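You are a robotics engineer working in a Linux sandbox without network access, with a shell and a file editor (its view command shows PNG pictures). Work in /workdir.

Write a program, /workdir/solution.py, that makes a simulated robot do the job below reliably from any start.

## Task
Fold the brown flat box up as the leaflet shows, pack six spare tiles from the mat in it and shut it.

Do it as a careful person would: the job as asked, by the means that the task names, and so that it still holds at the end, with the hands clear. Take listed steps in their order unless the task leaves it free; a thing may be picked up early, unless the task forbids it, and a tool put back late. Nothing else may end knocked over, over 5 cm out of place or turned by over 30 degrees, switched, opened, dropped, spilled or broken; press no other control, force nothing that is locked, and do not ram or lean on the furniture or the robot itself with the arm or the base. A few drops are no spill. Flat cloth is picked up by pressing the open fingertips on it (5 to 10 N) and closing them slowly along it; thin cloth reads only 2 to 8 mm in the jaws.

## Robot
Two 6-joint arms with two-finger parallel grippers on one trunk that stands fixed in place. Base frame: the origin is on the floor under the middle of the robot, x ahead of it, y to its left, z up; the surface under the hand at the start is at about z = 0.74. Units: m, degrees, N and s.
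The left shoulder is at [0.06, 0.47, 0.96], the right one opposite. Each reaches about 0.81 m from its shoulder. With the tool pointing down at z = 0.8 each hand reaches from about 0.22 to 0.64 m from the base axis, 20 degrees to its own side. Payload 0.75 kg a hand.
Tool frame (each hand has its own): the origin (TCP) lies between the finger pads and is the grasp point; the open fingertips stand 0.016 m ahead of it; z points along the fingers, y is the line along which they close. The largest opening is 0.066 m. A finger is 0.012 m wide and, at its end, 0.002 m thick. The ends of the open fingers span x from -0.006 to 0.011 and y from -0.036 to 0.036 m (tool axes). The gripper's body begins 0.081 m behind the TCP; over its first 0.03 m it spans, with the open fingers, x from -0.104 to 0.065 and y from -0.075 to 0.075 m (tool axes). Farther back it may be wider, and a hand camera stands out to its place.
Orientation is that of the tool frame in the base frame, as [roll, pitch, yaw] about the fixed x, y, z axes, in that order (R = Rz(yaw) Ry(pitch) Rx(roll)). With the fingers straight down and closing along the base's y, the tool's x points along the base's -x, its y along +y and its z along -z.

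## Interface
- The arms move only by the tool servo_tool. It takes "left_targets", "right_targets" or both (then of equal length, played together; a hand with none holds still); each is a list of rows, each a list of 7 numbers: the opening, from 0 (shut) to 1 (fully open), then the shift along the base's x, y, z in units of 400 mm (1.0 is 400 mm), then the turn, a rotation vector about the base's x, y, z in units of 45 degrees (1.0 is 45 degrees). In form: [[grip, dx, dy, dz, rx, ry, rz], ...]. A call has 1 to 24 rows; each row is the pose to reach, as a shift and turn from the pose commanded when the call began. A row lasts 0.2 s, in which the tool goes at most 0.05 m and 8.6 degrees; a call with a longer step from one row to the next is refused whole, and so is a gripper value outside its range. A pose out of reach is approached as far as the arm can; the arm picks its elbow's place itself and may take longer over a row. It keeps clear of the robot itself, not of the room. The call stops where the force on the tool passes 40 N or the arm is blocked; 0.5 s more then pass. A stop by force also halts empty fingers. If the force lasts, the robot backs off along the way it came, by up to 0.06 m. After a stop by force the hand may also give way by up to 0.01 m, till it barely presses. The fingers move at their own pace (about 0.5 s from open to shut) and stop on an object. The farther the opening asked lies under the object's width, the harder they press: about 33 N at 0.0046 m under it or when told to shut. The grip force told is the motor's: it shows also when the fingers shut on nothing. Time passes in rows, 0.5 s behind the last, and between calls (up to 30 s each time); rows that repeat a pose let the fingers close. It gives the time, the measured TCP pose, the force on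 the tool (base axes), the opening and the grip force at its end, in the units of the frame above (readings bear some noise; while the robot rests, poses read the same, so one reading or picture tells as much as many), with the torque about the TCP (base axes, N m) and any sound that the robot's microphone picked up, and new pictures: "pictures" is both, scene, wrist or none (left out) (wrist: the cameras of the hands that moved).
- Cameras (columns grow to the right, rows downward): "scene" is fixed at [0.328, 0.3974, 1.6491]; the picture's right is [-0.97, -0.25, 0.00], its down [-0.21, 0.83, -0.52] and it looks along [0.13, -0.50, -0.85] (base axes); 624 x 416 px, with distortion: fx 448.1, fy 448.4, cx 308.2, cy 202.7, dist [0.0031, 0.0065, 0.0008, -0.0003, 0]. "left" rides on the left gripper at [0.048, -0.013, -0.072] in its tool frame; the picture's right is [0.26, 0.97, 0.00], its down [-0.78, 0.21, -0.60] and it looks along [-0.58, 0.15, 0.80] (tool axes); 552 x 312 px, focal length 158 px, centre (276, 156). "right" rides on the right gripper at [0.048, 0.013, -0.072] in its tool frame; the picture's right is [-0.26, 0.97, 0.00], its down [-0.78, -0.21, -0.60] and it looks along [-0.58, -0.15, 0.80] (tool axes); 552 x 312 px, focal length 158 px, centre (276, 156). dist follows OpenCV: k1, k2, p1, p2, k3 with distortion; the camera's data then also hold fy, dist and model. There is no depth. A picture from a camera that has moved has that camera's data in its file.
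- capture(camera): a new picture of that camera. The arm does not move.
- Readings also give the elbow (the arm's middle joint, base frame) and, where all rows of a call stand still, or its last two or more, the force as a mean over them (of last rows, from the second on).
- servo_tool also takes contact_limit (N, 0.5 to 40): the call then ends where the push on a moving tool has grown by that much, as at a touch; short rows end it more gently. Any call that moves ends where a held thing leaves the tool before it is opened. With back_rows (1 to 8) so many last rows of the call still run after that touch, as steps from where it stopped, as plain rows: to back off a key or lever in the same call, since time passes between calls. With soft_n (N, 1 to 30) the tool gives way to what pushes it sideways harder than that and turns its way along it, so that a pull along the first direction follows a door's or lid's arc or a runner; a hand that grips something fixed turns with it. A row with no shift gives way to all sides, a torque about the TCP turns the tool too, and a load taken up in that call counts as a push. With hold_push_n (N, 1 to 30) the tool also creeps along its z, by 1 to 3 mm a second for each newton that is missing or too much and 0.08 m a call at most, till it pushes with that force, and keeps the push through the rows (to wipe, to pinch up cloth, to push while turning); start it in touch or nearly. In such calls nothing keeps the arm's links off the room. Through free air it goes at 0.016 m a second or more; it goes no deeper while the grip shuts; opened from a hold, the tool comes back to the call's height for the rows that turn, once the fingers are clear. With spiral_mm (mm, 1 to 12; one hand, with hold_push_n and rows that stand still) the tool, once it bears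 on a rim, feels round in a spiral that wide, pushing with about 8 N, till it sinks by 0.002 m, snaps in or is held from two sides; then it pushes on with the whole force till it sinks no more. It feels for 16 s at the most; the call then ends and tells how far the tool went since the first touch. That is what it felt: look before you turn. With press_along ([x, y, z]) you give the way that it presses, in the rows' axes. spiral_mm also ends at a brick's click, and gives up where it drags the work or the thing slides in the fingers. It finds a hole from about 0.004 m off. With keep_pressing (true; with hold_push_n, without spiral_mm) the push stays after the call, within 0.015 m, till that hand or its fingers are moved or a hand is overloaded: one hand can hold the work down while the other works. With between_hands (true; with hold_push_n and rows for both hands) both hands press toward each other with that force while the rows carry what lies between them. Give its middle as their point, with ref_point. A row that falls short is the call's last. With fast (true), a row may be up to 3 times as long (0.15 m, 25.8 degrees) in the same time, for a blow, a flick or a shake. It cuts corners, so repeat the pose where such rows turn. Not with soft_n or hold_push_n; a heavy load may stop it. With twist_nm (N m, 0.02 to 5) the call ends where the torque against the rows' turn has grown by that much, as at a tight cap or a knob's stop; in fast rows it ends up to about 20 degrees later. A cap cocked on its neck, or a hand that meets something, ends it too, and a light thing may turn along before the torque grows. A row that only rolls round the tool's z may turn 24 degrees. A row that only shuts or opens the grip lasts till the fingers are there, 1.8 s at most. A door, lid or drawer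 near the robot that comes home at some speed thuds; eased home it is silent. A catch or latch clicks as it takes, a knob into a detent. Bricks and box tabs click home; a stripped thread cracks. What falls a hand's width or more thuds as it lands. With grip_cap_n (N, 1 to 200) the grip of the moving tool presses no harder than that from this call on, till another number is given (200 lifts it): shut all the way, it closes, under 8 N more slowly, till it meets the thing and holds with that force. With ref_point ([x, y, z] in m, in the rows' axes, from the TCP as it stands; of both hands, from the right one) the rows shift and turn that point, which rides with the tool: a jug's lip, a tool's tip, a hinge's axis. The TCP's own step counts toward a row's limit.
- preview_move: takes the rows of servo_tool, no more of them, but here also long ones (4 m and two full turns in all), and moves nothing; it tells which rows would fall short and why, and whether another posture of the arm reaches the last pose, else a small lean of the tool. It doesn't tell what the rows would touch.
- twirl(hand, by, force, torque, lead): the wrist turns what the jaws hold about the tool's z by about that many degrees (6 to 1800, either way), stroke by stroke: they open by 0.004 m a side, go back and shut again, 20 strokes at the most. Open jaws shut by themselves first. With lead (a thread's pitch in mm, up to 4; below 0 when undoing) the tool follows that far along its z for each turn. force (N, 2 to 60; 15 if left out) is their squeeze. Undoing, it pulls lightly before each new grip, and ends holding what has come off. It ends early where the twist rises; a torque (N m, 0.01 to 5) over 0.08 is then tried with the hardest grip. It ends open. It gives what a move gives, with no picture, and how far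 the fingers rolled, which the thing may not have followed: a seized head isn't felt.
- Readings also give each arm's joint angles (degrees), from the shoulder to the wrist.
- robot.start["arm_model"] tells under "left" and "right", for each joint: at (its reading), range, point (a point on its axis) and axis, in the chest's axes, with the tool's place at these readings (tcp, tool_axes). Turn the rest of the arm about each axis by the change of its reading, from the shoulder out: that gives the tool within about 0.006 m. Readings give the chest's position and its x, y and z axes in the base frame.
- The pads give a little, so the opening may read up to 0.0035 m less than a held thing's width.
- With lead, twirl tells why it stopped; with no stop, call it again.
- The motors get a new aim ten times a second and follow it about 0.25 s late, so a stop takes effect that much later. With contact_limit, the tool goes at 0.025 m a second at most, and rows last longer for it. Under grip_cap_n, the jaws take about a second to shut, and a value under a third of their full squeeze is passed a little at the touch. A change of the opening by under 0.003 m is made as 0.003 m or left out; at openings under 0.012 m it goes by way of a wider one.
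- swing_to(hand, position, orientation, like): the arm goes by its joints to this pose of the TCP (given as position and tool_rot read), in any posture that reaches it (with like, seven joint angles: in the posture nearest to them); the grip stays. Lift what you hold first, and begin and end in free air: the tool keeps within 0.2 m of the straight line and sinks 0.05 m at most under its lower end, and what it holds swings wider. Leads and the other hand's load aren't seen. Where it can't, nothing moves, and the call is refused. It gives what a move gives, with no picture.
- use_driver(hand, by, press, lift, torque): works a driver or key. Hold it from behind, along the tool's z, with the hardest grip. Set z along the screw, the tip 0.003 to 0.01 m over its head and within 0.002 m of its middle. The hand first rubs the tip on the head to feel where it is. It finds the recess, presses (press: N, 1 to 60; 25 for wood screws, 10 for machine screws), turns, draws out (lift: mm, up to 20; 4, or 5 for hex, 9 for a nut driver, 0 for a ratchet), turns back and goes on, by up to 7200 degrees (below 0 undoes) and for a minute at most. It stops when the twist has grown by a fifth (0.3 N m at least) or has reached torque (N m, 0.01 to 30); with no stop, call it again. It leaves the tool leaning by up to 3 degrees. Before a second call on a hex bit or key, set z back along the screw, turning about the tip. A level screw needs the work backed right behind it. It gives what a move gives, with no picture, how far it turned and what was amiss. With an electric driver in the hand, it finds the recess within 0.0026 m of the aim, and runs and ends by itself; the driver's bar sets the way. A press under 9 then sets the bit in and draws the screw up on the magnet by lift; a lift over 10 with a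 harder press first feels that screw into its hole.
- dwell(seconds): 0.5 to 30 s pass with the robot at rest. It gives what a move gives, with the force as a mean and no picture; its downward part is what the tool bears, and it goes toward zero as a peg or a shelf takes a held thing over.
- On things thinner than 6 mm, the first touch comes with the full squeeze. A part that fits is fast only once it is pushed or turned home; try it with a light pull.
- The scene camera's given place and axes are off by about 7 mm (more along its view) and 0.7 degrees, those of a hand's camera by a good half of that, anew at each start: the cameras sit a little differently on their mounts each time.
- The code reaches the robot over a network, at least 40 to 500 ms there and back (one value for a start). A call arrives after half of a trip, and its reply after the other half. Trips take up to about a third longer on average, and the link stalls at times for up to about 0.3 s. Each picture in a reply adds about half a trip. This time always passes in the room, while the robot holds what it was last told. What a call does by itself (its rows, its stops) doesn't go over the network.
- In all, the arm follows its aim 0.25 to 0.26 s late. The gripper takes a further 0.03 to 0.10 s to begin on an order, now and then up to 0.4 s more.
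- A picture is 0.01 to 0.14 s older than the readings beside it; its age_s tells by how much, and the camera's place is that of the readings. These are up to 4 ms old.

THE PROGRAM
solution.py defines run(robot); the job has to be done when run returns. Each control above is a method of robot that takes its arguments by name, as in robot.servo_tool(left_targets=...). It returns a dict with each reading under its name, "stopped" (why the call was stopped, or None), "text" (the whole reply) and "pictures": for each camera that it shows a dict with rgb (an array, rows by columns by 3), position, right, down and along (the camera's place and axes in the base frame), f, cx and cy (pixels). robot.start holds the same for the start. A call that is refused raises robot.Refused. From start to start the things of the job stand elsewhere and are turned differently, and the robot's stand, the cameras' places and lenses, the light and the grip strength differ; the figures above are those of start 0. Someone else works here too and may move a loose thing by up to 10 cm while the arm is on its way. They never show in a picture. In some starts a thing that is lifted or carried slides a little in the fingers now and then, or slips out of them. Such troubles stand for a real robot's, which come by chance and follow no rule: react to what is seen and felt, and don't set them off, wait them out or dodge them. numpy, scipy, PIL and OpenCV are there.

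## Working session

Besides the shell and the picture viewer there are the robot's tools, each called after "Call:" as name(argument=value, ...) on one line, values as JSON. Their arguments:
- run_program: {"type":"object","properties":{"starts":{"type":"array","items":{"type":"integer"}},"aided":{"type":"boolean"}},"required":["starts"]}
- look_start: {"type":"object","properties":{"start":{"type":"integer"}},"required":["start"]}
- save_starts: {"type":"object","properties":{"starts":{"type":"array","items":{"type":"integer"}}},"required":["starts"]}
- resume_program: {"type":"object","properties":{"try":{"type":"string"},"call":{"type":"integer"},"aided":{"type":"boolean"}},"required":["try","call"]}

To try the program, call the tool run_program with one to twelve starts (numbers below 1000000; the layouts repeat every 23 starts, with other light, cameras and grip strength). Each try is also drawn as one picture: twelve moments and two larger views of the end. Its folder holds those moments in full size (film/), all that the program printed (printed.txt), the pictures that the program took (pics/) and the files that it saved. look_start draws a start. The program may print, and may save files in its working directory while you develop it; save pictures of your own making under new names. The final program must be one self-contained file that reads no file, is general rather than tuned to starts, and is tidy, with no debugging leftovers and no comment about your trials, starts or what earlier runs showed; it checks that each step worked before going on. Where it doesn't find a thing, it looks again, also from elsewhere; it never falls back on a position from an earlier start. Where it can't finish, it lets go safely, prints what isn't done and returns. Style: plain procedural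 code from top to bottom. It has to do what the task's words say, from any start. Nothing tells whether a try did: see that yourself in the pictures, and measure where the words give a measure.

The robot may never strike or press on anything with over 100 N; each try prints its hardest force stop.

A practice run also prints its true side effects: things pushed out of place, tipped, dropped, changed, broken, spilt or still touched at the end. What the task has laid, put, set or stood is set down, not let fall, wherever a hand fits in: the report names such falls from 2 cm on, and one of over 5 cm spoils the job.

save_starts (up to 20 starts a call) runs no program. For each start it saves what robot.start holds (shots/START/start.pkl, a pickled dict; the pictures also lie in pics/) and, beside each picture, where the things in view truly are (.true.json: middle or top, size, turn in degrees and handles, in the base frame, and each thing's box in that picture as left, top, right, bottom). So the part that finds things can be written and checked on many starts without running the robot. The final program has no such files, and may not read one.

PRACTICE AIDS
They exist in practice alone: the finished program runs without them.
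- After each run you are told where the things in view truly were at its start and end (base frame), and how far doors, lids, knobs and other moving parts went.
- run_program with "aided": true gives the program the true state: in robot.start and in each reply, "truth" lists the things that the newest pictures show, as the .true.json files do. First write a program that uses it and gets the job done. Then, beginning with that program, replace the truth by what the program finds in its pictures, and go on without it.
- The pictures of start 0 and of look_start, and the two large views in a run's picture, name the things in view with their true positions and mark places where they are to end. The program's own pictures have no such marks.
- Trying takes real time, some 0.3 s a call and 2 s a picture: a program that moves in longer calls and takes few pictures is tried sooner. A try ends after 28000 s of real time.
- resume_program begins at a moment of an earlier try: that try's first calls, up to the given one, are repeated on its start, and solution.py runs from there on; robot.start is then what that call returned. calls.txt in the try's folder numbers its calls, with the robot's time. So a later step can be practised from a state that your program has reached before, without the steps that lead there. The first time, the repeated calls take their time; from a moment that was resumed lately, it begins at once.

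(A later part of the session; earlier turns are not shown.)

```bash
cd /workdir && cat src/e_lid.py && cat src/f_run.py && cat src/dev.py
```

```text
# ---------------------------------------------------------------- the lid
def at_back(xz, axis, flip=1):
    """The right hand behind the box, its fingertips at x, z from the back wall's hinge; in the box's frame."""
    return frame([0, 74, THICK / 2], turn([0, 0, 90])) @ across(*xz, axis, flip)


def at_tuck(back):
    return at_back(polar(21, 65 + back, polar(181.3, back)), 65 + 0.85 * back)


def lid_frame(rise):
    """Origin on the lid's hinge, y toward the back, z out of the lid, which stands so many degrees open."""
    return frame([0, 74, 43.3 + THICK / 2], turn([-rise, 0, 0]))


def paddle(x, yz, axis, flip):
    """The open right hand behind the box, its left fingertip at x and at y, z from the back wall's hinge."""
    return tool_pose([x, 74 + yz[0], THICK / 2 + yz[1]], [0, *polar(-1, axis)], [flip, 0, 0], TIP - [0, flip * FULL_GAP / 2, 0])


def astride(rise, x, flip):
    """The open right hand with one fingertip on the lid and the other, at x, beside the right wing."""
    closing, back = turn([0, 18, 0]) @ [1, 0, 0], turn([0, 18, 0]) @ [0, *polar(1, 62 + rise)]
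    return lid_frame(rise) @ tool_pose([x, -100, -17], -back, flip * closing, TIP + [0, flip * FULL_GAP / 2, 0])


def at_wing(rise, angle):
    """The left hand's shut fingertips on the left wing as it stands at this angle."""
    out, deep = polar(22, angle - 6)
    back = np.array([-0.47, -0.7, 0.53])
    return tool_pose(apply(lid_frame(rise), [-96.9 - out, -98, -deep]), -back, np.cross(back, [0, 0, 1]))


def at_flap(y, z, gap):
    """The left hand in front of the box, its upper fingertip at y, z."""
    return frame(axes=turn([0, 0, -90])) @ across(-y, z, 61, -1, gap), gap


def on_lid(rise, inset, lift=0):
    """The left hand with its upper fingertip on the lid, this far from the flap, and the lower one before the flap."""
    return at_flap(*apply(lid_frame(rise), [0, inset - 138, THICK / 2 + lift])[1:], 31)


SIDE_GRIP = tool_pose([-101.5, -25, 26], turn([40, 0, 0]) @ [0, 0, -1], [1, 0, 0])


def hold_side(rig):
    travel(rig, 'left', moved(box_pose(rig) @ SIDE_GRIP, [0, 0, 55]), 50)
    inspect(rig, 'left')
    place(rig, 'left', box_pose(rig) @ SIDE_GRIP)
    glide(rig, {'left': [(box_pose(rig) @ SIDE_GRIP, gap) for gap in (35, 20, 0)]}, rest=2, grip_cap_n=30)
    go(rig, 'left', true_pose(rig, 'left'), push={'left': ([0, 0, -9], TIP)}, rest=1)
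    note(rig, 'left', 'held')  #dev
    if not pinching(rig, 'left'):
        raise Unfinished('the left hand missed the side')


def raise_back(rig):
    """The right hand lifts the lid by its flap till the back wall has its crease."""
    B = lambda: box_pose(rig)
    travel(rig, 'right', moved(B() @ at_tuck(0), [0, 0, 60]), FULL_GAP)
    inspect(rig, 'right')
    place(rig, 'right', B() @ at_tuck(0) @ frame([0, 0, -25]), 30)
    place(rig, 'right', B() @ at_tuck(0))
    glide(rig, {'right': [(B() @ at_tuck(0), gap) for gap in (20, 10, 0)]}, rest=2, grip_cap_n=12)
    note(rig, 'right', 'pinch')  #dev
    glide(rig, {'right': [(B() @ at_tuck(back), 0) for back in range(10, 80, 11)]}, pace=(10, 4))
    look2(rig, ['left', 'right']); note(rig, 'right', 'lifted')  #dev
    glide(rig, {'right': [(B() @ at_tuck(back), gap) for back, gap in ((63, 0), (50, 0), (37, 0), (37, 20), (37, 40))]}, pace=(10, 4), rest=2)
    go(rig, 'right', B() @ at_tuck(37) @ frame([0, 0, -40]))
    inspect(rig, 'right', 3, 1, [{'back': (back, 5)} for back in (0, 20, 37)], lid=4, tuck=6)
    note(rig, 'right', 'rest')  #dev
    if angle_of(rig, 'back') < 24:
        raise Unfinished('the back wall would not rise')


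def lean_lid(rig, flip):
    """The right hand gets under the lid and pushes it over till the wings hang just above the sides."""
    B, back = box_pose(rig), angle_of(rig, 'back')
    spots = [(polar(r, a), axis) for r, a, axis in ((250, back, 75), (218, back - 10, 55), (172, back - 6, 55), (165, 55, 55), (158, 70, 55), (155, 88, 55))]
    spots += [(polar(105, 177 - rise, (0, 43.3)), 62) for rise in (75, 62)]
    travel(rig, 'right', B @ paddle(70, *spots[0], flip), FULL_GAP)
    glide(rig, {'right': [(B @ paddle(70, *spot, flip), FULL_GAP) for spot in spots[1:]] + [(B @ astride(49, 134, flip), FULL_GAP)]}, pace=(9, 4))
    go(rig, 'left', true_pose(rig, 'left'), 30, rest=3)
    go(rig, 'left', aimed_pose(rig, 'left') @ frame([0, 0, -60]))
    believe(rig, 'back', 90.5, 0.5)
    believe(rig, 'lid', 38, 3)
    inspect(rig, 'left', 5, 2)
    look2(rig, ['left', 'right']); note(rig, 'right', 'leaned')  #dev


def tuck_wings(rig, flip):
    """Both hands press the wings in and lead them down between the sides."""
    B = box_pose(rig)
    travel(rig, 'left', B @ at_wing(51, 15), 0)
    glide(rig, {'left': [(B @ at_wing(51, angle), 0) for angle in (45, 70, 98)], 'right': [(B @ astride(49, x, flip), FULL_GAP) for x in (118, 106, 96)]}, pace=(5, 4))
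    extra = {hand: np.zeros(3) for hand in HANDS}
    insist(rig, {'left': (B @ at_wing(51, 98), 0), 'right': (B @ astride(49, 96, flip), FULL_GAP)}, extra)
    look2(rig, ['left', 'right']); note(rig, 'left', 'wings in')  #dev
    glide(rig, {'left': [(moved(B @ at_wing(rise + 2, 98), part * extra['left']), 0) for rise, part in ((42, 0.8), (33, 0.5))],
                'right': [(moved(B @ astride(rise, 96, flip), extra['right']), FULL_GAP) for rise in (42, 33)]}, pace=(4, 4))
    look2(rig, ['left', 'right']); note(rig, 'left', 'e33')  #dev
    glide(rig, {'left': [(moved(B @ at_wing(35, 30), B[:3, :3] @ [-15, -10, 0]), 0)], 'right': [(B @ astride(27, 104, flip), FULL_GAP)]}, pace=(6, 4))
    go(rig, 'right', B @ astride(19, 106, flip), pace=(4, 4))
    for name, (angle, spread) in dict(lid=(69, 3), wingL=(87, 0.01), wingR=(87, 0.01)).items():
        believe(rig, name, angle, spread)
    look2(rig, ['left', 'right']); note(rig, 'left', 'e19')  #dev


def tuck_flap(rig, flip):
    """The left hand takes over the lid, the right backs the box up; the left pushes the flap in and presses the lid home."""
    pose = lambda key: (box_pose(rig) @ key[0], key[1])
    travel(rig, 'left', *pose(on_lid(20, -25, 40)))
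    inspect(rig, 'left', 5, 2, tuck=4)
    B = box_pose(rig)
    place(rig, 'left', *pose(on_lid(20, 6, 16)))
    glide(rig, {'left': [pose(on_lid(20, inset)) for inset in (8, 14)]}, pace=(4, 4))
    look2(rig, ['left', 'right']); note(rig, 'left', 'left on')  #dev
    behind = lambda y, z: B @ paddle(-33, (y, z), 62, flip)
    glide(rig, {'right': [(T, FULL_GAP) for T in (B @ astride(19, 112, flip), moved(B @ astride(19, 112, flip), [0, 0, 25]), behind(40, 90), behind(28, 30))]})
    place(rig, 'right', behind(14, 30))
    go(rig, 'right', behind(4, 30), pace=(4, 4))
    look2(rig, ['left', 'right']); note(rig, 'right', 'backstop')  #dev
    extra = {'left': np.zeros(3)}
    for rise, inset in ((20, 23), (15, 25), (10.5, 25)):
        insist(rig, {'left': pose(on_lid(rise, inset))}, extra, 2)
        look2(rig, ['left', 'right']); note(rig, 'left', 'e%d' % rise)  #dev
    glide(rig, {'left': [pose(at_flap(*key)) for key in ((-51, 69, 31), (-51, 62, 46))]}, pace=(4, 4))
    look2(rig, ['left', 'right']); note(rig, 'left', 'shifted')  #dev
    go(rig, 'left', *pose(at_flap(-51, 46, 46)), pace=(4, 4), push={'left': ([0, 0, -6], TIP)}, rest=2)
    look2(rig, ['left', 'right']); note(rig, 'left', 'pressed')  #dev
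    go(rig, 'left', *pose(at_flap(-53, 62, 46)), pace=(3, 4))
    go(rig, 'left', *pose(at_flap(-75, 120, 46)))
    look2(rig, ['left', 'right']); note(rig, 'left', 'released')  #dev
    glide(rig, {'right': [(behind(30, 32), FULL_GAP), (behind(50, 100), FULL_GAP)]})
    look2(rig, ['left', 'right']); note(rig, 'left', 'clear')  #dev


def press_lid(rig):
    """Presses on the lid just behind its flap."""
    pose = lambda z, flip: box_pose(rig) @ tool_pose([0, -50, z], [0, 0, -1], [flip, 0, 0])
    flip = easiest(rig, 'right', CAMERA_SIDE, lambda f: [pose(50, f)])
    travel(rig, 'right', pose(100, flip), FULL_GAP)
    go(rig, 'right', pose(46, flip), pace=(4, 4), push={'right': ([0, 0, -7], TIP)}, rest=3)
    go(rig, 'right', pose(100, flip), pace=(6, 4))


# The shapes in which the back wall and the lid may come to rest.
LID_RESTS = ([dict(back=(back, 4), lid=(lid, 4), tuck=(70, 6), wingL=(55, 6), wingR=(55, 6)) for back, lid in ((0, 0), (20, 0), (38, 0), (47, 20), (47, 42), (65, 50))]
             + [dict(back=(90, 1), lid=(lid, 4), tuck=(70, 5), wingL=(88, 0.01), wingR=(88, 0.01)) for lid in (62, 76)]
             + [dict(back=(90, 0.5), lid=(89, 3), tuck=(88, 0.01), wingL=(88, 0.01), wingR=(88, 0.01))])


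def lid_is_down(rig):
    x, y = box_pose(rig)[:2, 3]
    travel(rig, 'right', frame([max(x - 135, 225), y, 885], DOWN), FULL_GAP)
    inspect(rig, 'right', 6, 3, rig.shapes, 0.56)
    print([(round(m,1),round(s[SLOT['back']]),round(s[SLOT['lid']]),f and round(f[1],2)) for m,s,f in DEBUG]); note(rig, 'right', 'lid seen %.0f %.0f' % (angle_of(rig, 'back'), angle_of(rig, 'lid')))  #dev
    return angle_of(rig, 'back') > 84 and angle_of(rig, 'lid') > 80


def shut_lid(rig):
    park(rig, 'left')
    for _ in range(4):
        if rig.shapes == LID_RESTS and lid_is_down(rig):
            press_lid(rig)
            if lid_is_down(rig):
                return
        move_box(rig, (352, -168, 222))
        hold_side(rig)
        rig.shapes = LID_RESTS
        if angle_of(rig, 'back') < 24:
            raise_back(rig)
        lean_lid(rig, -1)
        tuck_wings(rig, -1)
        tuck_flap(rig, -1)
        park(rig, 'left')
    raise Unfinished('the lid would not stay shut')


# ---------------------------------------------------------------- the job
def get_ready(rig):
    """Learns how the hand cameras sit and finds the blank."""
    for hand, arm in rig.arms.items():
        for x in (370, 440, 300):
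            if arm.view is None:
                travel(rig, hand, frame([x, 260 if hand == 'left' else -300, 960], DOWN), FULL_GAP)
                picture = look(rig, hand)
                if see_fingers(rig, hand, picture):
                    arm.view = {key: picture[key] for key in ('f', 'cx', 'cy')}, cv2.erode(clear_of_robot(picture).astype(np.uint8), np.ones((7, 7)), borderValue=0)
        if arm.view is None:
            raise Unfinished('the %s camera does not show its fingers' % hand)
        park(rig, hand)
    find_box(rig, 300, 180)


def first_side(rig):
    if not angle_of(rig, 'sideR'):
        drag_box(rig, turning_spot(rig))
    crease_flap(rig, ['sideR'], 43.5, 82, 5)


def crease_at(rig, spot, *flap):
    move_box(rig, spot)
    crease_flap(rig, *flap)


def ears_of(rig, side, x):
    move_box(rig, WORK)
    crease_ears(rig, side, x)


LID_WORK = (368, -195, 216)
STEPS = [('finding the blank', get_ready),
         ('raising the right side', first_side),
         ('raising the left side', crease_at, WORK, ['sideL'], 43.5, 82, 5),
         ('folding the right ears in', ears_of, 'R', -75),
         ('folding the left ears in', ears_of, 'L', 45),
         ('raising the front wall', raise_front),
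         ('creasing the rim', curl_hook),
         ('rolling the front wall over', fold_front),
         ('seating the tabs', seat_tabs),
         ('raising the right wing', crease_at, LID_WORK, ['wingR'], 33.1, 45, 8),
         ('raising the left wing', crease_at, LID_WORK, ['wingL'], 33.1, 45, 8),
         ('raising the tuck flap', crease_at, LID_WORK, ['tuck'], 34.2, 68, 5, 18),
         ('packing the tiles', pack_tiles),
         ('shutting the lid', shut_lid)]


def stand_clear(rig):
    """Lets go, setting down a tile that is still in the jaws, and parks the hands, the higher one first."""
    for hand, arm in sorted(rig.arms.items(), key=lambda item: -item[1].read[2, 3]):
        if rig.carrying and arm.grip == 0 and abs(arm.gap - TILE[0]) < 5:
            go(rig, hand, moved(true_pose(rig, hand), [0, 0, TABLE + 8 - fingertip(rig, hand)[2]]), pace=(6, 4))
        go(rig, hand, true_pose(rig, hand), min(FULL_GAP, arm.gap + 14), rest=3)
    rig.carrying = False
    for hand, arm in sorted(rig.arms.items(), key=lambda item: -item[1].read[2, 3]):
        park(rig, hand)


def attempt(rig, step, *arguments, tries=5):
    """Does a step; after a mishap, takes the hands away, looks for the box anew and begins it again. Returns what was amiss."""
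    for count in range(tries):
        try:
            if count:
                stand_clear(rig)
            if count and step not in (get_ready, stand_clear):
                find_box(rig, 150, 60)
            return step(rig, *arguments)
        except (Unfinished, rig.robot.Refused) as mishap:
            amiss = str(mishap)
            print('MISHAP', rig.robot.n, amiss)  #dev
    return amiss


def run(robot):
    rig = set_up(robot)
    for index, (_, step, *arguments) in enumerate(STEPS):
        amiss = attempt(rig, step, *arguments)
        if amiss:
            print('Not done: %s (%s).' % (', '.join(name for name, *_ in STEPS[index:]), amiss))
            break
    attempt(rig, stand_clear)


# ---- dev
import pickle
np.set_printoptions(precision=1,suppress=True,linewidth=170)
LOG=[]; RESUME=None
import builtins; say=builtins.print; OUT=[]
def print(*a):
    if not OUT: OUT.append(open('log.txt','w') if LOG or RUNNING else __import__('sys').stdout)
    say(*a,file=OUT[0],flush=True)
    if str(a[0]).startswith(('FAILED','UNFIN')): say(*a)
RUNNING=[]
SHORT={'right side':'sideR','left side':'sideL','right front ear':'fearR','left front ear':'fearL','right back ear':'bearR','left back ear':'bearL','front wall':'front','wall top':'rim','inner wall':'inner','back wall':'back','lid':'lid','lid flap':'tuck','right lid wing':'wingR','left lid wing':'wingL'}
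def truth(rig):
    T={t['name'].replace('brown flat box','').strip():t for t in rig.reply.get('truth',[])}
    return T.get(''),{SHORT.get(k,k):t['now'] for k,t in T.items() if 'now' in t}
def cheat(rig,s=2):
    b,a=truth(rig)
    believe(rig,'box',[b['centre'][0]*1000,b['centre'][1]*1000,740,0,0,b['yaw']],[s,s,.2,.03,.03,s/3])
def tipof(rig,h,s=0):
    return apply(np.linalg.inv(box_pose(rig))@true_pose(rig,h),TIP+[0,s*rig.arms[h].gap/2,0])
def show(rig,h,tag=''):
    b,a=truth(rig); r=rig.reply
    print(rig.robot.n,tag,'F',rig.arms[h].force@box_pose(rig)[:3,:3],'gap %.1f/%.0f'%(rig.arms[h].gap,r[h+'_grasp_force']),'tips',tipof(rig,h,1),tipof(rig,h,-1),
          ' '.join('%s=%.0f'%(k,v) for k,v in a.items() if abs(v)>.6),
          ('box',(np.array(b['centre'])*1000-rig.state[:3]).round().tolist(),round((b['yaw']-rig.state[5]+180)%360-180),b['tilt']) if b else '')
class Spy:
    def __init__(s,robot): s.r=robot; s.start=robot.start; s.n=0; s.Refused=robot.Refused; s.rig=None
    def __getattr__(s,name):
        def f(**k):
            r=getattr(s.r,name)(**k); s.n+=1
            ex=[l for l in r['text'].split('\n') if not l.startswith(('left_','right_','chest','t:','left joints','right joints','stops so'))]
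            if ex and name!='capture': print('  call',s.n,' | '.join(ex)[:260])
            g=s.rig
            LOG.append(dict(n=s.n,name=name,k=k,r=r,state=g.state.copy(),cov=g.cov.astype(np.float32) if r.get('pictures') else None,arms={h:dict(command=a.command,aim=a.aim,lag=a.lag,trail=a.trail.copy(),grip=a.grip) for h,a in g.arms.items()}))
            return r
        return f
DEBUG=[]; FIX=False; _best_of=best_of
def best_of(rig,guesses,pictures,least=.5):
    del DEBUG[:]; before=rig.state.copy(),rig.cov.copy(); ok=_best_of(rig,guesses,pictures,least)
    if rig.robot is None or not LOG: return ok
    e=LOG[-1]; rig.reply={**rig.reply,'truth':e['r'].get('truth',[])}; b,a=truth(rig); top=max(DEBUG,key=lambda d:d[0])
    e.update(after=rig.state.copy(),fit=top[2],truth=(b,a),guesses=guesses); bad=[]
    if not ok: print('   NOFIT',rig.robot.n,top[2])
    for k,v in a.items():
        if k in HOOK and (not all(h in a for h in HOOK) or abs(a['rim']+a['inner']-bend_of(rig,HOOK))<10): continue
        if k in SLOT and abs(v-rig.state[SLOT[k]])>8 and rig.cov[SLOT[k],SLOT[k]]>.05 and not unsure(rig,k) and ok:
            print('   FIX',rig.robot.n,k,round(v),round(rig.state[SLOT[k]]))
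            if FIX: believe(rig,k,v,3)
    if ok and b and 'box' not in guesses[0] and (np.linalg.norm(np.array(b['centre'][:2])*1000-rig.state[:2])>22 or abs((b['yaw']-rig.state[5]+180)%360-180)>6):
        print('   FIX box',rig.robot.n,np.array(b['centre'][:2])*1000-rig.state[:2],(b['yaw']-rig.state[5]+180)%360-180,top[2])
    return ok
def steps(rig,a=0,b=99):
    for i,(name,step,*args) in list(enumerate(STEPS))[a:b]:
        mark(rig,'STEP %d %s t%.0f'%(i,name,rig.reply['t'])); amiss=attempt(rig,step,*args,tries=TRIES)
        if amiss: print('FAILED',name,amiss); break
    mark(rig,'t%.0f'%rig.reply['t']); attempt(rig,stand_clear)
TRIES=3
def run(robot):
    spy=Spy(robot); RUNNING.append(1)
    if RESUME:
        import glob
        rig=pickle.load(open(glob.glob('/workdir/runs/%s*/mark%d.pkl'%RESUME)[0],'rb')); rig.robot=spy; spy.n=RESUME[1]; rig.__dict__.setdefault('shapes',[{}])
    else: rig=set_up(spy)
    spy.rig=rig
    try: experiment(rig)
    except Unfinished as e: print('UNFINISHED',e)
    finally:
        for e in LOG:
            for p in e['r'].get('pictures',{}).values(): p.pop('prepared',None)
        mark(rig,'end'); pickle.dump((robot.start,LOG,rig.state,rig.cov),open('log.pkl','wb'))
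def lean(azim,tilt,roll=0): return turn([0,0,azim])@turn([0,-tilt,0])@DOWN@turn([0,0,roll])
def pose(point,z,y,at=TIP):
    z=unit(z); y=unit(np.asarray(y,float)-z*(z@y)); R=np.c_[np.cross(y,z),y,z]
    return frame(np.asarray(point,float)-R@at,R)
def hinge(rig,name):
    """frame: origin on the hinge's middle, x out along the flap when flat, z up, in the world"""
    parent,at,axis,_=PANELS[name]; out=np.array([-axis[1],axis[0],0.])
    return box_pose(rig)@panel_frames(fold_angles(rig))[parent]@frame([*at,0],np.c_[out,np.cross([0,0,1],out),[0,0,1]])
def hp(x,z,axis,flip,gap=0,y=0):
    """hand in hinge frame; axis = angle of the hand's back from the flat flap's direction; tip at gap/2 toward the inside"""
    a=np.radians(axis); return pose([x,y,z],[-np.cos(a),0,-np.sin(a)],flip*np.array([-np.sin(a),0,np.cos(a)]),TIP+[0,flip*gap/2,0])
def mark(rig,tag=''):
    r=rig.robot; rig.robot=None; pickle.dump(rig,open('mark%d.pkl'%r.n,'wb')); rig.robot=r; tag is None or print('MARK',r.n,tag)
def note(rig,h,tag=''):
    if tag not in ('lean','shut','deep','curled','tipped','pinched','rolled','gripped','lowered'): mark(rig,None)
    b,a=truth(rig); r=rig.reply; e=fold_angles(rig)
    print(rig.robot.n,'t%.0f'%r['t'],tag,'F',(rig.arms[h].force@box_pose(rig)[:3,:3]).round().astype(int),'gap %.1f/%.0f'%(rig.arms[h].gap,r[h+'_grasp_force']),'tip',tipof(rig,h).round().astype(int),
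          ' '.join('%s=%.0f(%.0f)'%(k,v,e[k]) for k,v in a.items() if k in e and (abs(v)>1.5 or abs(e[k])>3) and (abs(v-SEEN.get(k,(0,0))[0])>2 or abs(e[k]-SEEN.get(k,(0,0))[1])>2)),
          'box%s%+d t%s'%((np.array(b['centre'][:2])*1000-rig.state[:2]).round().astype(int),round((b['yaw']-rig.state[5]+180)%360-180),b['tilt']) if b else '')
    SEEN.update({k:(v,e[k]) for k,v in a.items() if k in e})
SEEN={}
def begin(rig):
    cheat(rig)
    for k in HANDS: see_fingers(rig,k,rig.robot.start['pictures'][k])
    park(rig,'left')
def tilenote(rig,laid,slot):
    B=np.linalg.inv(box_pose(rig)); T=[apply(B,np.array(t['centre'])*1000).round().astype(int).tolist() for t in LOG[-1]['r'].get('truth',[]) if 'tile' in t['name']]
    print(rig.robot.n,'slot',slot,'seen',None if laid is None else apply(B,[*laid[:2],0])[:2].round(),'true',[t for t in T if abs(t[0])<110 and abs(t[1])<80]); mark(rig,None)
def look2(rig,cams=('scene',)):
    T={}
    for cam in cams:
        look(rig,cam); T.update({t['name']:t for t in LOG[-1]['r'].get('truth',[])})
    rig.reply={**rig.reply,'truth':list(T.values())}
```

```bash
cd /workdir && cat src/b_rig.py
```

```text
# ---------------------------------------------------------------- arms
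import re
from types import SimpleNamespace

HANDS = ('left', 'right')
JOINTS = [0, 1, 3, 4, 5, 6]
FULL_GAP = 66.0
TABLE = 740.0
TIP = np.array([2.8, 0, 16.0])
DOWN = np.diag([-1.0, 1, -1])
# How far the tool trails its command: per joint by friction, by the hand's weight and by chance, then a fixed offset.
TRAIL = {'left': [0.18, 1.35, 0.55, 0.17, 0.22, 0.17, 0, -0.2, -0.1, -0.7, 0, 0] + [0] * 6 + [0, 0, -5, -0.4, 0.9, 0],
         'right': [0.2, 1.05, 0.5, 0.2, 0.25, 0.3, 0, -0.3, -0.1, -0.65, 0, 0] + [0] * 6 + [0, 0, -11, 1.3, 0.9, 0]}
TRAIL_SPREAD = np.array([0.04, 0.15, 0.08, 0.05, 0.05, 0.06, 0, 0.2, 0.2, 0.2, 0.4, 0] + [0.08, 0.2, 0.25, 0.2, 0.2, 0.2] + [1.5, 1.5, 4, 0.3, 0.3, 0.3])
CHANCE, OFFSET = np.arange(12, 18), np.arange(18, 24)
OFFSET_AFTER_STOP = {'left': [-1.5, 2.5, -14, -1.3, 0.2, 0], 'right': [-3, -2.5, -7, -0.8, 0.1, 0]}
PLATFORM = (180.0, 840.0)
HULL = np.array([(x * w, y * h, z) for x in (-1, 1) for y in (-1, 1) for w, h, z in ((5, 36, 16), (22, 56, -25), (22, 62, -70), (35, 75, -100), (40, 40, -190))]
                + [(-104, y, z) for y in (-25, 25) for z in (-85, -125)])
STIFFNESS = np.array([200, 220, 250, 40, 80, 12.0])


class Unfinished(Exception):
    pass


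def rotvec(R):
    return np.degrees(Rotation.from_matrix(R).as_rotvec())


def unit(v):
    v = np.asarray(v, float)
    return v / np.linalg.norm(v)


def difference(A, B):
    """Shift and turn that take pose B to pose A."""
    return np.r_[A[:3, 3] - B[:3, 3], rotvec(A[:3, :3] @ B[:3, :3].T)]


def moved(T, step):
    step = np.r_[step, 0, 0, 0]
    return frame(T[:3, 3] + step[:3], turn(step[3:6]) @ T[:3, :3])


def forward(arm, q):
    """The tool's pose, the Jacobian (per radian) and the joints' places."""
    R, t, points, axes = np.eye(3), np.zeros(3), [], []
    for point, axis, spin in zip(arm.points, arm.axes, turn(arm.axes * (q - arm.at)[:, None])):
        points.append(R @ point + t)
        axes.append(R @ axis)
        t, R = t + R @ (point - spin @ point), R @ spin
    T = frame(t, R) @ arm.tool
    points, axes = np.array(points), np.array(axes)
    return T, np.vstack([np.cross(axes, T[:3, 3] - points).T, axes.T]), points


def inverse(arm, T, q, rounds=25):
    """Joint angles near q for this pose, and by how many mm they miss it."""
    weight = np.array([1, 1, 1, 200, 200, 200.0])
    for _ in range(rounds):
        now, J, _ = forward(arm, q)
        miss = difference(T, now) * [1, 1, 1, *np.radians(weight[3:])]
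        if np.abs(miss).max() < 0.01:
            break
        J = J * weight[:, None]
        step = np.linalg.solve(J.T @ J + 10 * np.eye(6), J.T @ miss)
        q = np.clip(q + np.degrees(step * min(1, 0.5 / np.abs(step).max())), *arm.limits.T)
    return q, np.linalg.norm(miss)


def posture(arm, T):
    """Elbow-up joint angles for this pose, and by how many mm they miss it."""
    reach = T[:3, 3] - 190 * T[:3, 2] - arm.points[1]
    swing = np.degrees(np.arctan2(-np.sign(arm.points[1][1]) * reach[1], reach[0]))
    best = None
    for roll in (0, 120, -120):
        q, miss = inverse(arm, T, np.array([swing, 35, 90, 0, 55, roll]), 40)
        miss += max(0, abs(q[3]) - 120)
        if best is None or miss < best[1]:
            best = q, miss
        if miss < 0.1:
            break
    return best


def read_pose(reply, hand):
    return frame(np.array(reply[hand + '_position']) / MM, Rotation.from_euler('xyz', reply[hand + '_tool_rot'], degrees=True).as_matrix())


def take_reply(rig, reply):
    rig.reply = reply
    rig.clicks += str(reply.get('heard')).count('click')
    for hand, arm in rig.arms.items():
        arm.read = read_pose(reply, hand)
        q = inverse(arm, arm.read, np.array(reply[hand + '_joint angles'])[JOINTS], 3)[0]
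        change = q - getattr(arm, 'q', q)
        arm.q, arm.change, arm.gap = q, change, reply[hand + '_finger_gap'] / MM
        arm.force = np.array(reply[hand + '_force'])
        kept = np.exp(-np.linalg.norm(change * [1, 1, 1, 1, 1, 0.5]) / 25)
        drift(rig.state, rig.cov, SLOT[hand, 'play'], kept, PLAY)
        drift(arm.trail, arm.trail_cov, CHANCE, kept, TRAIL_SPREAD[CHANCE])


def true_joints(rig, hand, state=None):
    state = rig.state if state is None else state
    return rig.arms[hand].q + state[SLOT[hand, 'joints']] + state[SLOT[hand, 'play']]


def true_pose(rig, hand, state=None):
    return forward(rig.arms[hand], true_joints(rig, hand, state))[0]


# ---------------------------------------------------------------- what is known about the box and the robot's errors
FOLDS = NAMES[1:]
UNKNOWN = 30.0
PLAY = np.array([0.12, 0.15, 0.15, 0.3, 0.35, 0.3])
SLOT = {'box': np.arange(6), 'folds': 6 + np.arange(len(FOLDS))}
for _key in [(_h, _k) for _h in HANDS for _k in ('joints', 'play', 'mount')] + [('scene', 'mount')]:
    SLOT[_key] = max(_v.max() for _v in SLOT.values()) + 1 + np.arange(6)
SLOT.update({_n: 6 + _i for _i, _n in enumerate(FOLDS)})


def drift(state, cov, slot, kept, spread):
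    state[slot] *= kept
    cov[slot] *= kept
    cov[:, slot] *= kept
    cov[slot, slot] += (1 - kept ** 2) * np.square(spread)


def believe(rig, name, value, spread):
    drift(rig.state, rig.cov, SLOT[name], 0.0, spread)
    rig.state[SLOT[name]] = value


def unsure(rig, name):
    """Whether a panel's angle, or that of one that carries it, is too loosely known to look for its lines."""
    return name != 'base' and (rig.cov[SLOT[name], SLOT[name]] >= UNKNOWN ** 2 - 1 or unsure(rig, PANELS[name][0]))


def doubt(rig, name, spread):
    rig.cov[SLOT[name], SLOT[name]] += np.square(spread)


def box_pose(rig, state=None):
    b = (rig.state if state is None else state)[SLOT['box']]
    return frame(b[:3], turn([b[3], b[4], 0]) @ turn([0, 0, b[5]]))


def fold_angles(rig):
    return dict(zip(FOLDS, rig.state[SLOT['folds']]))


def set_up(robot):
    start = robot.start
    size = SLOT['scene', 'mount'][-1] + 1
    rig = SimpleNamespace(robot=robot, arms={}, state=np.zeros(size), cov=np.zeros((size, size)), mounts={}, carrying=False, clicks=0, packed=[], shapes=[{}])
    chest = frame(np.array(start['chest position']) / MM, Rotation.from_matrix(np.array(start['chest axes']).T).as_matrix())
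    for hand in HANDS:
        model = start['arm_model'][hand]
        axes = np.array(model['axis'])[JOINTS] @ chest[:3, :3].T
        rig.arms[hand] = SimpleNamespace(
            at=np.array(model['at'])[JOINTS], limits=np.array(model['range'])[JOINTS],
            points=apply(chest, np.array(model['point'])[JOINTS] / MM), axes=axes / np.linalg.norm(axes, axis=1)[:, None],
            tool=chest @ frame(np.array(model['tcp']) / MM, Rotation.from_matrix(np.array(model['tool_axes']).T).as_matrix()),
            command=read_pose(start, hand), grip=min(FULL_GAP, start[hand + '_finger_gap'] / MM), lag=np.zeros(6), view=None,
            trail=np.array(TRAIL[hand], float), trail_cov=np.diag(TRAIL_SPREAD ** 2))
        believe(rig, (hand, 'joints'), 0, [0.6, 0.6, 0.6, 2, 2, 2.5])
        believe(rig, (hand, 'play'), 0, PLAY)
        believe(rig, (hand, 'mount'), 0, [3.5, 3.5, 3.5, 0.3, 0.3, 0.3])
        rig.mounts[hand] = np.linalg.inv(read_pose(start, hand)) @ camera_frame(start['pictures'][hand])
    rig.mounts['scene'] = camera_frame(start['pictures']['scene'])
    believe(rig, ('scene', 'mount'), 0, [7, 7, 12, 0.6, 0.6, 0.6])
    believe(rig, 'folds', 0, 0.01)
    believe(rig, 'box', [*WORK[:2], TABLE, 0, 0, 0], 0.01)
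    take_reply(rig, start)
    for arm in rig.arms.values():
        arm.aim = arm.q
    return rig


def camera_pose(rig, camera, state=None):
    state = rig.state if state is None else state
    mount = moved(rig.mounts[camera], state[SLOT[camera, 'mount']])
    return mount if camera == 'scene' else true_pose(rig, camera, state) @ mount


def update(rig, H, x, spread):
    """Take in that H @ state has turned out to be off by x, with this remaining covariance."""
    before = H @ rig.cov @ H.T + 1e-9 * np.eye(len(H))
    gain = np.linalg.solve(before, H @ rig.cov).T
    rig.state += gain @ x
    rig.cov -= gain @ (before - spread) @ gain.T
    rig.cov = (rig.cov + rig.cov.T) / 2


def finger_outline(gap):
    """Points on the outline of the fingers' ends as a hand camera sees them, and the outline's way there."""
    back = np.linspace(2, 26, 9)[:, None]
    edges = [([7.54, gap / 2 + 2.66, 16.2] + back * [0.21, 0.4, -1], [0.21, 0.4, -1]),
             ([-1.91, gap / 2, 16.2] + back * [-0.35, 0.09, -1], [0.35, -0.09, 1]),
             (np.linspace([0, gap / 2, 16.2], [5.5, gap / 2, 16.2], 4), [1, 0, 0])]
    points = np.vstack([p for p, _ in edges])
    ways = np.vstack([np.tile(w, (len(p), 1)) for p, w in edges])
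    return np.vstack([points, points * [1, -1, 1]]), np.vstack([ways, ways * [-1, 1, -1]])


def sample(image, pixels):
    grid = pixels.astype(np.float32).reshape(len(pixels), -1, 2)
    return cv2.remap(image, grid, None, cv2.INTER_LINEAR).reshape(pixels.shape[:-1] + image.shape[2:])


def see_fingers(rig, hand, picture):
    """Finds how the hand camera sits, from the outline of the open fingers."""
    slot = SLOT[hand, 'mount']
    points, ways = finger_outline(rig.arms[hand].gap)
    pixels = lambda x, p=points: project(picture, apply(np.linalg.inv(moved(rig.mounts[hand], rig.state[slot] + x)), p))
    along = pixels(0, points + ways) - pixels(0)
    inward = along[:, ::-1] * [-1, 1] / np.linalg.norm(along, axis=1)[:, None]
    grey = cv2.GaussianBlur(picture['rgb'].astype(np.float32).mean(2), (0, 0), 0.7)
    soft = cv2.GaussianBlur(np.log(grey + 10), (0, 0), 1.3)
    shifts = np.stack(np.meshgrid(np.arange(-25, 26), np.arange(-25, 26)), -1).reshape(-1, 1, 2)
    guesses = [pixels(np.r_[rig.mounts[hand][:3, 2] * d, 0, 0, 0]) + shifts for d in range(-12, 13, 3)]
    values = [np.minimum(sample(soft, g - 2 * inward) - sample(soft, g + 2 * inward), 0.7).mean(1) for g in guesses]
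    level, shift = np.unravel_index(np.argmax(values), np.shape(values))
    if values[level][shift] < 0.3:
        return False
    guess, x = guesses[level][shift], np.zeros(6)
    prior = np.linalg.inv(rig.cov[np.ix_(slot, slot)])
    offsets = np.arange(-5, 5.1, 0.25)
    for first in (True, False, False):
        slope = -np.gradient(sample(grey, guess[:, None] + inward[:, None] * offsets[:, None]), axis=1)
        peak = np.maximum(slope - 0.5 * slope.max(1, keepdims=True), 0)
        edge = guess + inward * ((peak * offsets).sum(1) / (peak.sum(1) + 1e-9))[:, None]
        clear = slope.max(1) > 3
        for k in range(6):
            miss = ((edge - pixels(x)) * inward).sum(1)
            J = np.array([((pixels(x + 0.01 * e) - pixels(x)) * inward).sum(1) / 0.01 for e in np.eye(6)]).T
            weight = clear / 0.4 ** 2 / (1 if first and k == 0 else 1 + (miss / 0.5) ** 2)
            spread = np.linalg.inv(prior + (J.T * weight) @ J)
            x = x + spread @ ((J.T * weight) @ miss - prior @ x)
        guess = pixels(x)
    if (clear & (np.abs(miss) < 0.6)).mean() < 0.7:
        return False
    update(rig, np.eye(len(rig.state))[slot], x, spread)
    return True


def see_box(rig, camera, picture, least):
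    """Fits the box's pose and fold angles to a picture. Returns how much of the picture that explains, or None if it does not suit."""
    seen_from = lambda state: np.linalg.inv(box_pose(rig, state)) @ camera_pose(rig, camera, state)
    eye = seen_from(rig.state)
    panels = [name for name in NAMES if not unsure(rig, name)]
    loose = [name for name in panels[1:] if rig.cov[SLOT[name], SLOT[name]] > 0.05]
    H = np.zeros((6 + len(loose), len(rig.state)))
    own = [SLOT[camera, part] for part in (('mount',) if camera == 'scene' else ('joints', 'play', 'mount'))]
    for k in np.concatenate([SLOT['box']] + own):
        H[:6, k] = difference(seen_from(rig.state + 0.01 * np.eye(len(rig.state))[k]), eye) / 0.01
    for row, name in enumerate(loose):
        H[6 + row, SLOT[name]] = 1
    angles = fold_angles(rig)

    def model(x):
        return np.linalg.inv(moved(eye, x[:6])), {**angles, **{name: angles[name] + d for name, d in zip(loose, x[6:])}}

    if 'prepared' not in picture:
        picture['prepared'] = prepare(picture)
    fit = fit_lines(picture, picture['prepared'], model, panels, H @ rig.cov @ H.T + 1e-6 * np.eye(len(H)))
    rig.fit = fit and (fit['used'], fit['quality'])  #dev
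    if fit is None or fit['used'] < 12 or fit['quality'] < least:
        return None
    update(rig, H, fit['x'], fit['spread'])
    return fit['used'] * (fit['quality'] - least + 0.2)


def best_of(rig, guesses, pictures, least=0.5):
    """Tries each guess, a dict of what to believe, on the pictures and keeps the one that explains most.
    Returns all that suit, as (merit, state, covariance)."""
    before, trials = (rig.state, rig.cov), []
    for guess in guesses:
        rig.state, rig.cov = before[0].copy(), before[1].copy()
        for name, belief in guess.items():
            believe(rig, name, *belief)
        merit = sum(see_box(rig, camera, picture, least) or 0 for camera, picture in pictures.items())
        if merit:
            trials.append((merit, rig.state, rig.cov))
        DEBUG.append((merit, rig.state, rig.fit))  #dev
    _, rig.state, rig.cov = max(trials, key=lambda trial: trial[0], default=(0, *before))
    return trials


def from_above(rig, camera, picture, image, xs, ys, height):
    """The image laid on a level grid: rows go along x, columns along y."""
    X, Y = np.meshgrid(xs, ys, indexing='ij')
    local = apply(np.linalg.inv(camera_pose(rig, camera)), np.dstack([X, Y, np.full(X.shape, TABLE + height)]))
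    pixels = np.where(local[..., 2:] > 20, np.clip(project(picture, local), -9, 9999), -9)
    return cv2.remap(image, pixels.astype(np.float32), None, cv2.INTER_LINEAR)


def detail(values, valid, fine, coarse):
    blur = lambda sigma: cv2.GaussianBlur(values * valid, (0, 0), sigma) / (cv2.GaussianBlur(valid, (0, 0), sigma) + 1e-6)
    return (blur(fine) - blur(coarse)) * valid


def likely_spots(rig, camera, picture, middle, reach, yaws, step=2.5, count=3):
    """Where the box may be, as (x, y, yaw): its shape and lines are matched to the picture laid on the table."""
    half = int(340 / step)
    xs, ys = (c + step * np.arange(-int(reach / step) - half, int(reach / step) + half + 1) for c in middle)
    top = from_above(rig, camera, picture, prepare(picture), xs, ys, THICK)
    valid = (top[..., 3] > 0.99).astype(np.float32)
    warm = np.clip(detail(top[..., 0] - top[..., 2], valid, 1, 7) / 0.05, -1, 1)
    dark = np.clip(-detail(top[..., :3].mean(2), valid, 0.8, 2.5) / 0.025, -1, 1)
    eye, scores = camera_pose(rig, camera)[:3, 3] - [*middle, TABLE + THICK], []
    for yaw in yaws:
        shape, lines = np.zeros((2, 2 * half + 1, 2 * half + 1), np.float32)
        for name, T in panel_frames(fold_angles(rig)).items():
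            corners = apply(frame(axes=turn([0, 0, yaw])) @ T, np.pad(PANELS[name][3], ((0, 0), (0, 1))))
            shadow = eye[:2] + (corners - eye)[:, :2] * eye[2] / (eye[2] - corners[:, 2:])
            outline = np.rint(shadow[:, ::-1] / step + half).astype(np.int32)
            cv2.fillPoly(shape, [outline], 1)
            cv2.polylines(lines, [outline], True, 1)
        everywhere = np.ones_like(shape)
        scores.append(cv2.matchTemplate(warm, detail(shape, everywhere, 1, 7), cv2.TM_CCORR)
                      + 3 * cv2.matchTemplate(dark, detail(lines, everywhere, 1.2, 3.5), cv2.TM_CCORR))
    scores, spots = np.array(scores), []
    for _ in range(count):
        k, i, j = np.unravel_index(scores.argmax(), scores.shape)
        spots.append((xs[i + half], ys[j + half], yaws[k]))
        scores[np.abs((yaws - yaws[k] + 180) % 360 - 180) < 8, max(0, i - 6):i + 7, max(0, j - 6):j + 7] = -np.inf
    return spots


def look(rig, camera):
    return rig.robot.capture(camera=camera)['pictures'][camera]


# ---------------------------------------------------------------- motion
def start_afresh(rig, hand):
    """A stop makes the measured pose the commanded one, which changes the fixed offset. Returns the change."""
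    arm = rig.arms[hand]
    change = OFFSET_AFTER_STOP[hand] - arm.trail[OFFSET]
    drift(arm.trail, arm.trail_cov, OFFSET, 0.0, [3, 3, 6, 1, 1, 1])
    arm.trail[OFFSET], arm.command = OFFSET_AFTER_STOP[hand], arm.read
    return np.r_[change[:3], arm.read[:3, :3] @ change[3:]]


def send(rig, rows, **options):
    """Plays rows of (commanded pose, opening in mm) for one or both hands. A card that leaves the jaws is no reason to end."""
    while any(rows.values()):
        targets, done = {}, 22
        for hand, steps in rows.items():
            arm = rig.arms[hand]
            targets[hand + '_targets'] = [[float(np.clip(gap / FULL_GAP, 0, 1)), *(difference(T, arm.command) / [400, 400, 400, 45, 45, 45]).tolist()]
                                          for T, gap in steps[:done]]
            arm.command, arm.grip = steps[:done][-1]
        reply = rig.robot.servo_tool(**targets, **options)
        take_reply(rig, reply)
        if reply['stopped'] and 'left the tool' in reply['stopped'] and not rig.carrying:
            count = len(next(iter(rows.values())))
            done = min(count, int(re.search(r'row (\d+)', reply['stopped']).group(1))) - 1
            for hand, arm in rig.arms.items():
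                steps = rows.get(hand, [(arm.command, arm.grip)] * count)[done:]
                change = start_afresh(rig, hand)
                steps = [(moved(T, change), gap) for T, gap in steps]
                way = difference(steps[0][0], arm.read)
                rows[hand] = [(moved(arm.read, way * part), steps[0][1]) for part in np.linspace(0, 1, 7)[1:-1]] + steps
        elif reply['stopped'] or 'out of reach' in reply['text']:
            for hand in (HANDS if reply['stopped'] else rows):
                start_afresh(rig, hand)
                rig.arms[hand].aim = rig.arms[hand].q
            raise Unfinished('a move was cut short: %s' % (reply['stopped'] or 'out of reach'))
        else:
            rows = {hand: steps[done:] for hand, steps in rows.items()}


def trail_terms(arm, q):
    T, J, points = forward(arm, q)
    weight = (np.cross(apply(T, (0, 0, -110)) - points, (0, 0, -0.01)) * J[3:].T).sum(1)
    J[:3] = np.radians(J[:3])
    offset = np.eye(6)
    offset[3:, 3:] = T[:3, :3]
    return T, np.hstack([J * arm.lag, J * weight, J, offset])


def bent(T, J, force, at):
    """How far the command has to lie beyond the tool for it to push with this force at this point of it."""
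    torque = np.degrees(J[:3]).T @ force + J[3:].T @ np.cross(T[:3, :3] @ at, force)
    return J @ np.degrees(torque * MM / STIFFNESS)


def learn_trail(arm):
    """After a move through free air: learns from how far the tool came to rest off its command."""
    T, H = trail_terms(arm, arm.q)
    J = H[:, CHANCE]
    noise = 0.05 + np.where(arm.change * arm.lag > 0.1, 0, 0.25 * arm.trail[:6])
    gain = np.linalg.solve(H @ arm.trail_cov @ H.T + (J * noise ** 2) @ J.T + 0.01 * np.eye(6), H @ arm.trail_cov).T
    arm.trail = arm.trail + gain @ (difference(arm.command, T) - H @ arm.trail)
    arm.trail_cov = arm.trail_cov - gain @ H @ arm.trail_cov + np.diag(np.isin(np.arange(24), CHANCE) * 0.04 ** 2)
    arm.aim = arm.q


def play(rig, paths, rest=0, push={}, **options):
    """Plays rows of (motor angles to reach, opening), commanding ahead by each joint's friction and sag."""
    rows = {}
    for hand, path in paths.items():
        arm = rig.arms[hand]
        rows[hand] = []
        for q, gap in path:
            arm.lag = np.clip(arm.lag + (q - arm.aim) / 0.08, -1, 1)
            arm.aim = q
            T, H = trail_terms(arm, q)
            ahead = H @ arm.trail
            if hand in push:
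                force, at = push[hand]
                give = bent(T, H[:, CHANCE], unit(force), at)
                parts = unit(force) @ H[:3, CHANCE] * arm.trail[:6]
                ahead += give * (np.linalg.norm(force) + (np.abs(parts).sum() - parts @ arm.lag) / (give[:3] @ unit(force)))
            rows[hand].append((moved(T, ahead), gap))
    count = len(rows[hand])
    fine = {hand: [] for hand in rows}
    for k in range(count):
        last = {hand: fine[hand][-1] if k else (rig.arms[hand].command, rig.arms[hand].grip) for hand in rows}
        steps = {hand: difference(rows[hand][k][0], last[hand][0]) for hand in rows}
        parts = int(max(np.ceil(max(np.linalg.norm(d[:3]) / (7 if push else 45), np.linalg.norm(d[3:]) / 8, 1)) for d in steps.values()))
        for hand in rows:
            fine[hand] += [(moved(last[hand][0], steps[hand] * (j + 1) / parts), rows[hand][k][1]) for j in range(parts)]
    send(rig, {hand: steps + steps[-1:] * rest for hand, steps in fine.items()}, **options)


def joint_error(rig, hand):
    return true_joints(rig, hand) - rig.arms[hand].q


def aimed_pose(rig, hand):
    return forward(rig.arms[hand], rig.arms[hand].aim + joint_error(rig, hand))[0]


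def glide(rig, keys, pace=(15, 5), **options):
    """Moves the hands on straight lines through keys: for each hand a list of (true pose, opening or None)."""
    now = {hand: (aimed_pose(rig, hand), rig.arms[hand].grip, rig.arms[hand].aim + joint_error(rig, hand)) for hand in keys}
    paths = {hand: [] for hand in keys}
    for k in range(len(next(iter(keys.values())))):
        steps = {hand: difference(keys[hand][k][0], now[hand][0]) for hand in keys}
        count = int(max(np.ceil(max(np.linalg.norm(d[:3]) / pace[0], np.linalg.norm(d[3:]) / pace[1], 1)) for d in steps.values()))
        for hand in keys:
            (T, gap, q), (goal, new_gap) = now[hand], keys[hand][k]
            new_gap = gap if new_gap is None else new_gap
            for j in range(1, count + 1):
                q, miss = inverse(rig.arms[hand], moved(T, steps[hand] * j / count), q)
                if miss > 8:
                    raise Unfinished('the %s hand cannot reach the work' % hand)
                paths[hand].append((q - joint_error(rig, hand), gap + (new_gap - gap) * j / count))
            now[hand] = goal, new_gap, q
    play(rig, paths, **options)


def go(rig, hand, T, gap=None, **options):
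    glide(rig, {hand: [(T, gap)]}, **options)


def settle(rig, hand, T, within=1.2, rounds=2):
    """In free air: corrects the command till the tool is truly at this pose."""
    arm = rig.arms[hand]
    for _ in range(rounds):
        learn_trail(arm)
        miss = difference(T, true_pose(rig, hand))
        if np.linalg.norm(miss[:3]) < within and np.linalg.norm(miss[3:]) < 0.6 * within:
            break
        go(rig, hand, T)


def strain(arm, poses, q=None):
    """How ill a path suits the arm: 0 is easy, 1 is barely possible."""
    q, miss = posture(arm, poses[0]) if q is None else inverse(arm, poses[0], q)
    worst = miss
    for A, B in zip(poses[:1] + poses, poses):
        step = difference(B, A)
        count = int(max(np.linalg.norm(step[:3]) / 40, np.linalg.norm(step[3:]) / 10)) + 1
        for k in range(1, count + 1):
            if worst > 3:
                return worst
            T = moved(A, step * k / count)
            new, miss = inverse(arm, T, q)
            hull = apply(T, HULL)
            miss = max(miss, 1 + np.minimum(PLATFORM[0] - hull[:, 0], PLATFORM[1] - hull[:, 2]).max() / 15)
            room = np.minimum(new - arm.limits[:, 0], arm.limits[:, 1] - new)
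            whirl = np.abs(new - q)[3:].max() / max(np.linalg.norm(step[3:]) / count, np.linalg.norm(step[:3]) / count / 4, 1)
            worst, q = max(worst, miss, (6 / (room + 0.1)).max(), whirl / 5), new
    return worst


# ---------------------------------------------------------------- ways through free air
FINGER = np.array([2, 12, 24, 38, 54, 72.0])
BODY = np.array([(0, y, -100, 28) for y in (-52, -25, 0, 25, 52)] + [(-45, 0, -105, 28), (-78, 0, -105, 28), (48, 0, -85, 22), (0, 0, -145, 42), (0, 0, -190, 42)])
DETOURS = ((0, 0), (0, 45), (45, 0), (45, 55), (0, 110), (80, 120), (40, 190))
LEAFLET_X = 640.0
ROOM = 22.0


def arm_balls(arm, q, gap):
    """Balls that cover the hand and the forearm: rows of x, y, z and radius."""
    T, _, points = forward(arm, q)
    fingers = [np.c_[2.8 - 0.07 * FINGER, side * (gap / 2 + 0.5 + 0.23 * np.minimum(FINGER, 45)), 16 - FINGER, 4.5 + 0.28 * FINGER] for side in (-1, 1)]
    hand = np.vstack(fingers + [BODY])
    forearm = np.linspace(apply(T, [0, 0, -190]), points[2], 5)[1:]
    return np.vstack([np.c_[apply(T, hand[:, :3]), hand[:, 3]], np.c_[forearm, [45] * 4]])


def crowding(rig, hand, path, gap):
    """How much a path of joint angles comes too near the box, the table and what stands on it, the platform or the other arm."""
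    if not len(path):
        return 0.0
    balls = np.array([arm_balls(rig.arms[hand], q, gap) for q in path])
    p, other = balls[..., :3], HANDS[hand == 'left']
    apart = [p[..., 2] - TABLE - 22, np.maximum(p[..., 0] - PLATFORM[0] + 20, p[..., 2] - PLATFORM[1] + 10), np.maximum(LEAFLET_X + ROOM - p[..., 0], p[..., 2] - 1100)]
    for ball in arm_balls(rig.arms[other], true_joints(rig, other), rig.arms[other].gap):
        apart.append(np.linalg.norm(p - ball[:3], axis=-1) - ball[3])
    for name, T in panel_frames(fold_angles(rig)).items():
        local, corners = apply(np.linalg.inv(box_pose(rig) @ T), p), np.array(PANELS[name][3], float)
        ways = np.roll(corners, -1, 0) - corners
        outward = ways[:, ::-1] * (1, -1) / np.linalg.norm(ways, axis=1)[:, None]
        beside = (local[..., :2] @ outward.T - (corners * outward).sum(1)).max(-1)
        apart.append(np.hypot(np.maximum(beside, 0), local[..., 2]))
    return float((np.maximum(0, ROOM - (np.min(apart, 0) - balls[..., 3]).min(1)) ** 2).sum())


def by_joints(a, b):
    return np.linspace(a, b, int(np.ceil(np.abs((b - a) / [4, 4, 4, 6, 6, 7]).max())) + 1)[1:]


def detours(rig, hand, q, gap):
    """Straight ways out from a posture, back along the tool and up: each as (cost, joint angles on the way)."""
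    arm = rig.arms[hand]
    T, ways = forward(arm, q)[0], []
    for back, rise in DETOURS:
        path, miss, corners = [q], 0, np.cumsum([[0, 0, 0], -back * T[:3, 2], [0, 0, rise]], 0)
        for a, b in zip(corners, corners[1:]):
            for shift in np.linspace(a, b, int(np.ceil(np.linalg.norm(b - a) / 18)) + 1)[1:]:
                new, off = inverse(arm, moved(T, shift), path[-1])
                miss = max(miss, off, np.abs(new - path[-1]).max() / 5)
                path.append(new)
        if miss < 4:
            ways.append((len(path) + 0.2 * crowding(rig, hand, path[1:], gap), path))
    return ways


def travel(rig, hand, T, gap=None):
    """Goes to a pose by the shortest way that keeps clear of things."""
    arm, error = rig.arms[hand], joint_error(rig, hand)
    gap = arm.grip if gap is None else gap
    if np.abs(difference(T, aimed_pose(rig, hand))).max() < 6:
        return go(rig, hand, T, gap) if gap != arm.grip else None
    goal, miss = posture(arm, T)
    if miss > 8:
        raise Unfinished('the %s hand cannot reach the work' % hand)
    ins = detours(rig, hand, goal, gap)
    plans = [(a + b + len(by_joints(out[-1], into[-1])), out, into) for a, out in detours(rig, hand, arm.aim + error, arm.gap) for b, into in ins]
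    best = (np.inf,)
    for cost, out, into in sorted(plans, key=lambda plan: plan[0]):
        if cost < best[0]:
            middle = by_joints(out[-1], into[-1])
            cost += 0.2 * crowding(rig, hand, middle[:-1], gap)
            best = min(best, (cost, [(q, arm.grip) for q in out[1:]] + [(q, gap) for q in (*middle, *into[-2::-1], goal)]), key=lambda plan: plan[0])
    play(rig, {hand: [(q - error, opening) for q, opening in best[1]]})
    settle(rig, hand, T)
```

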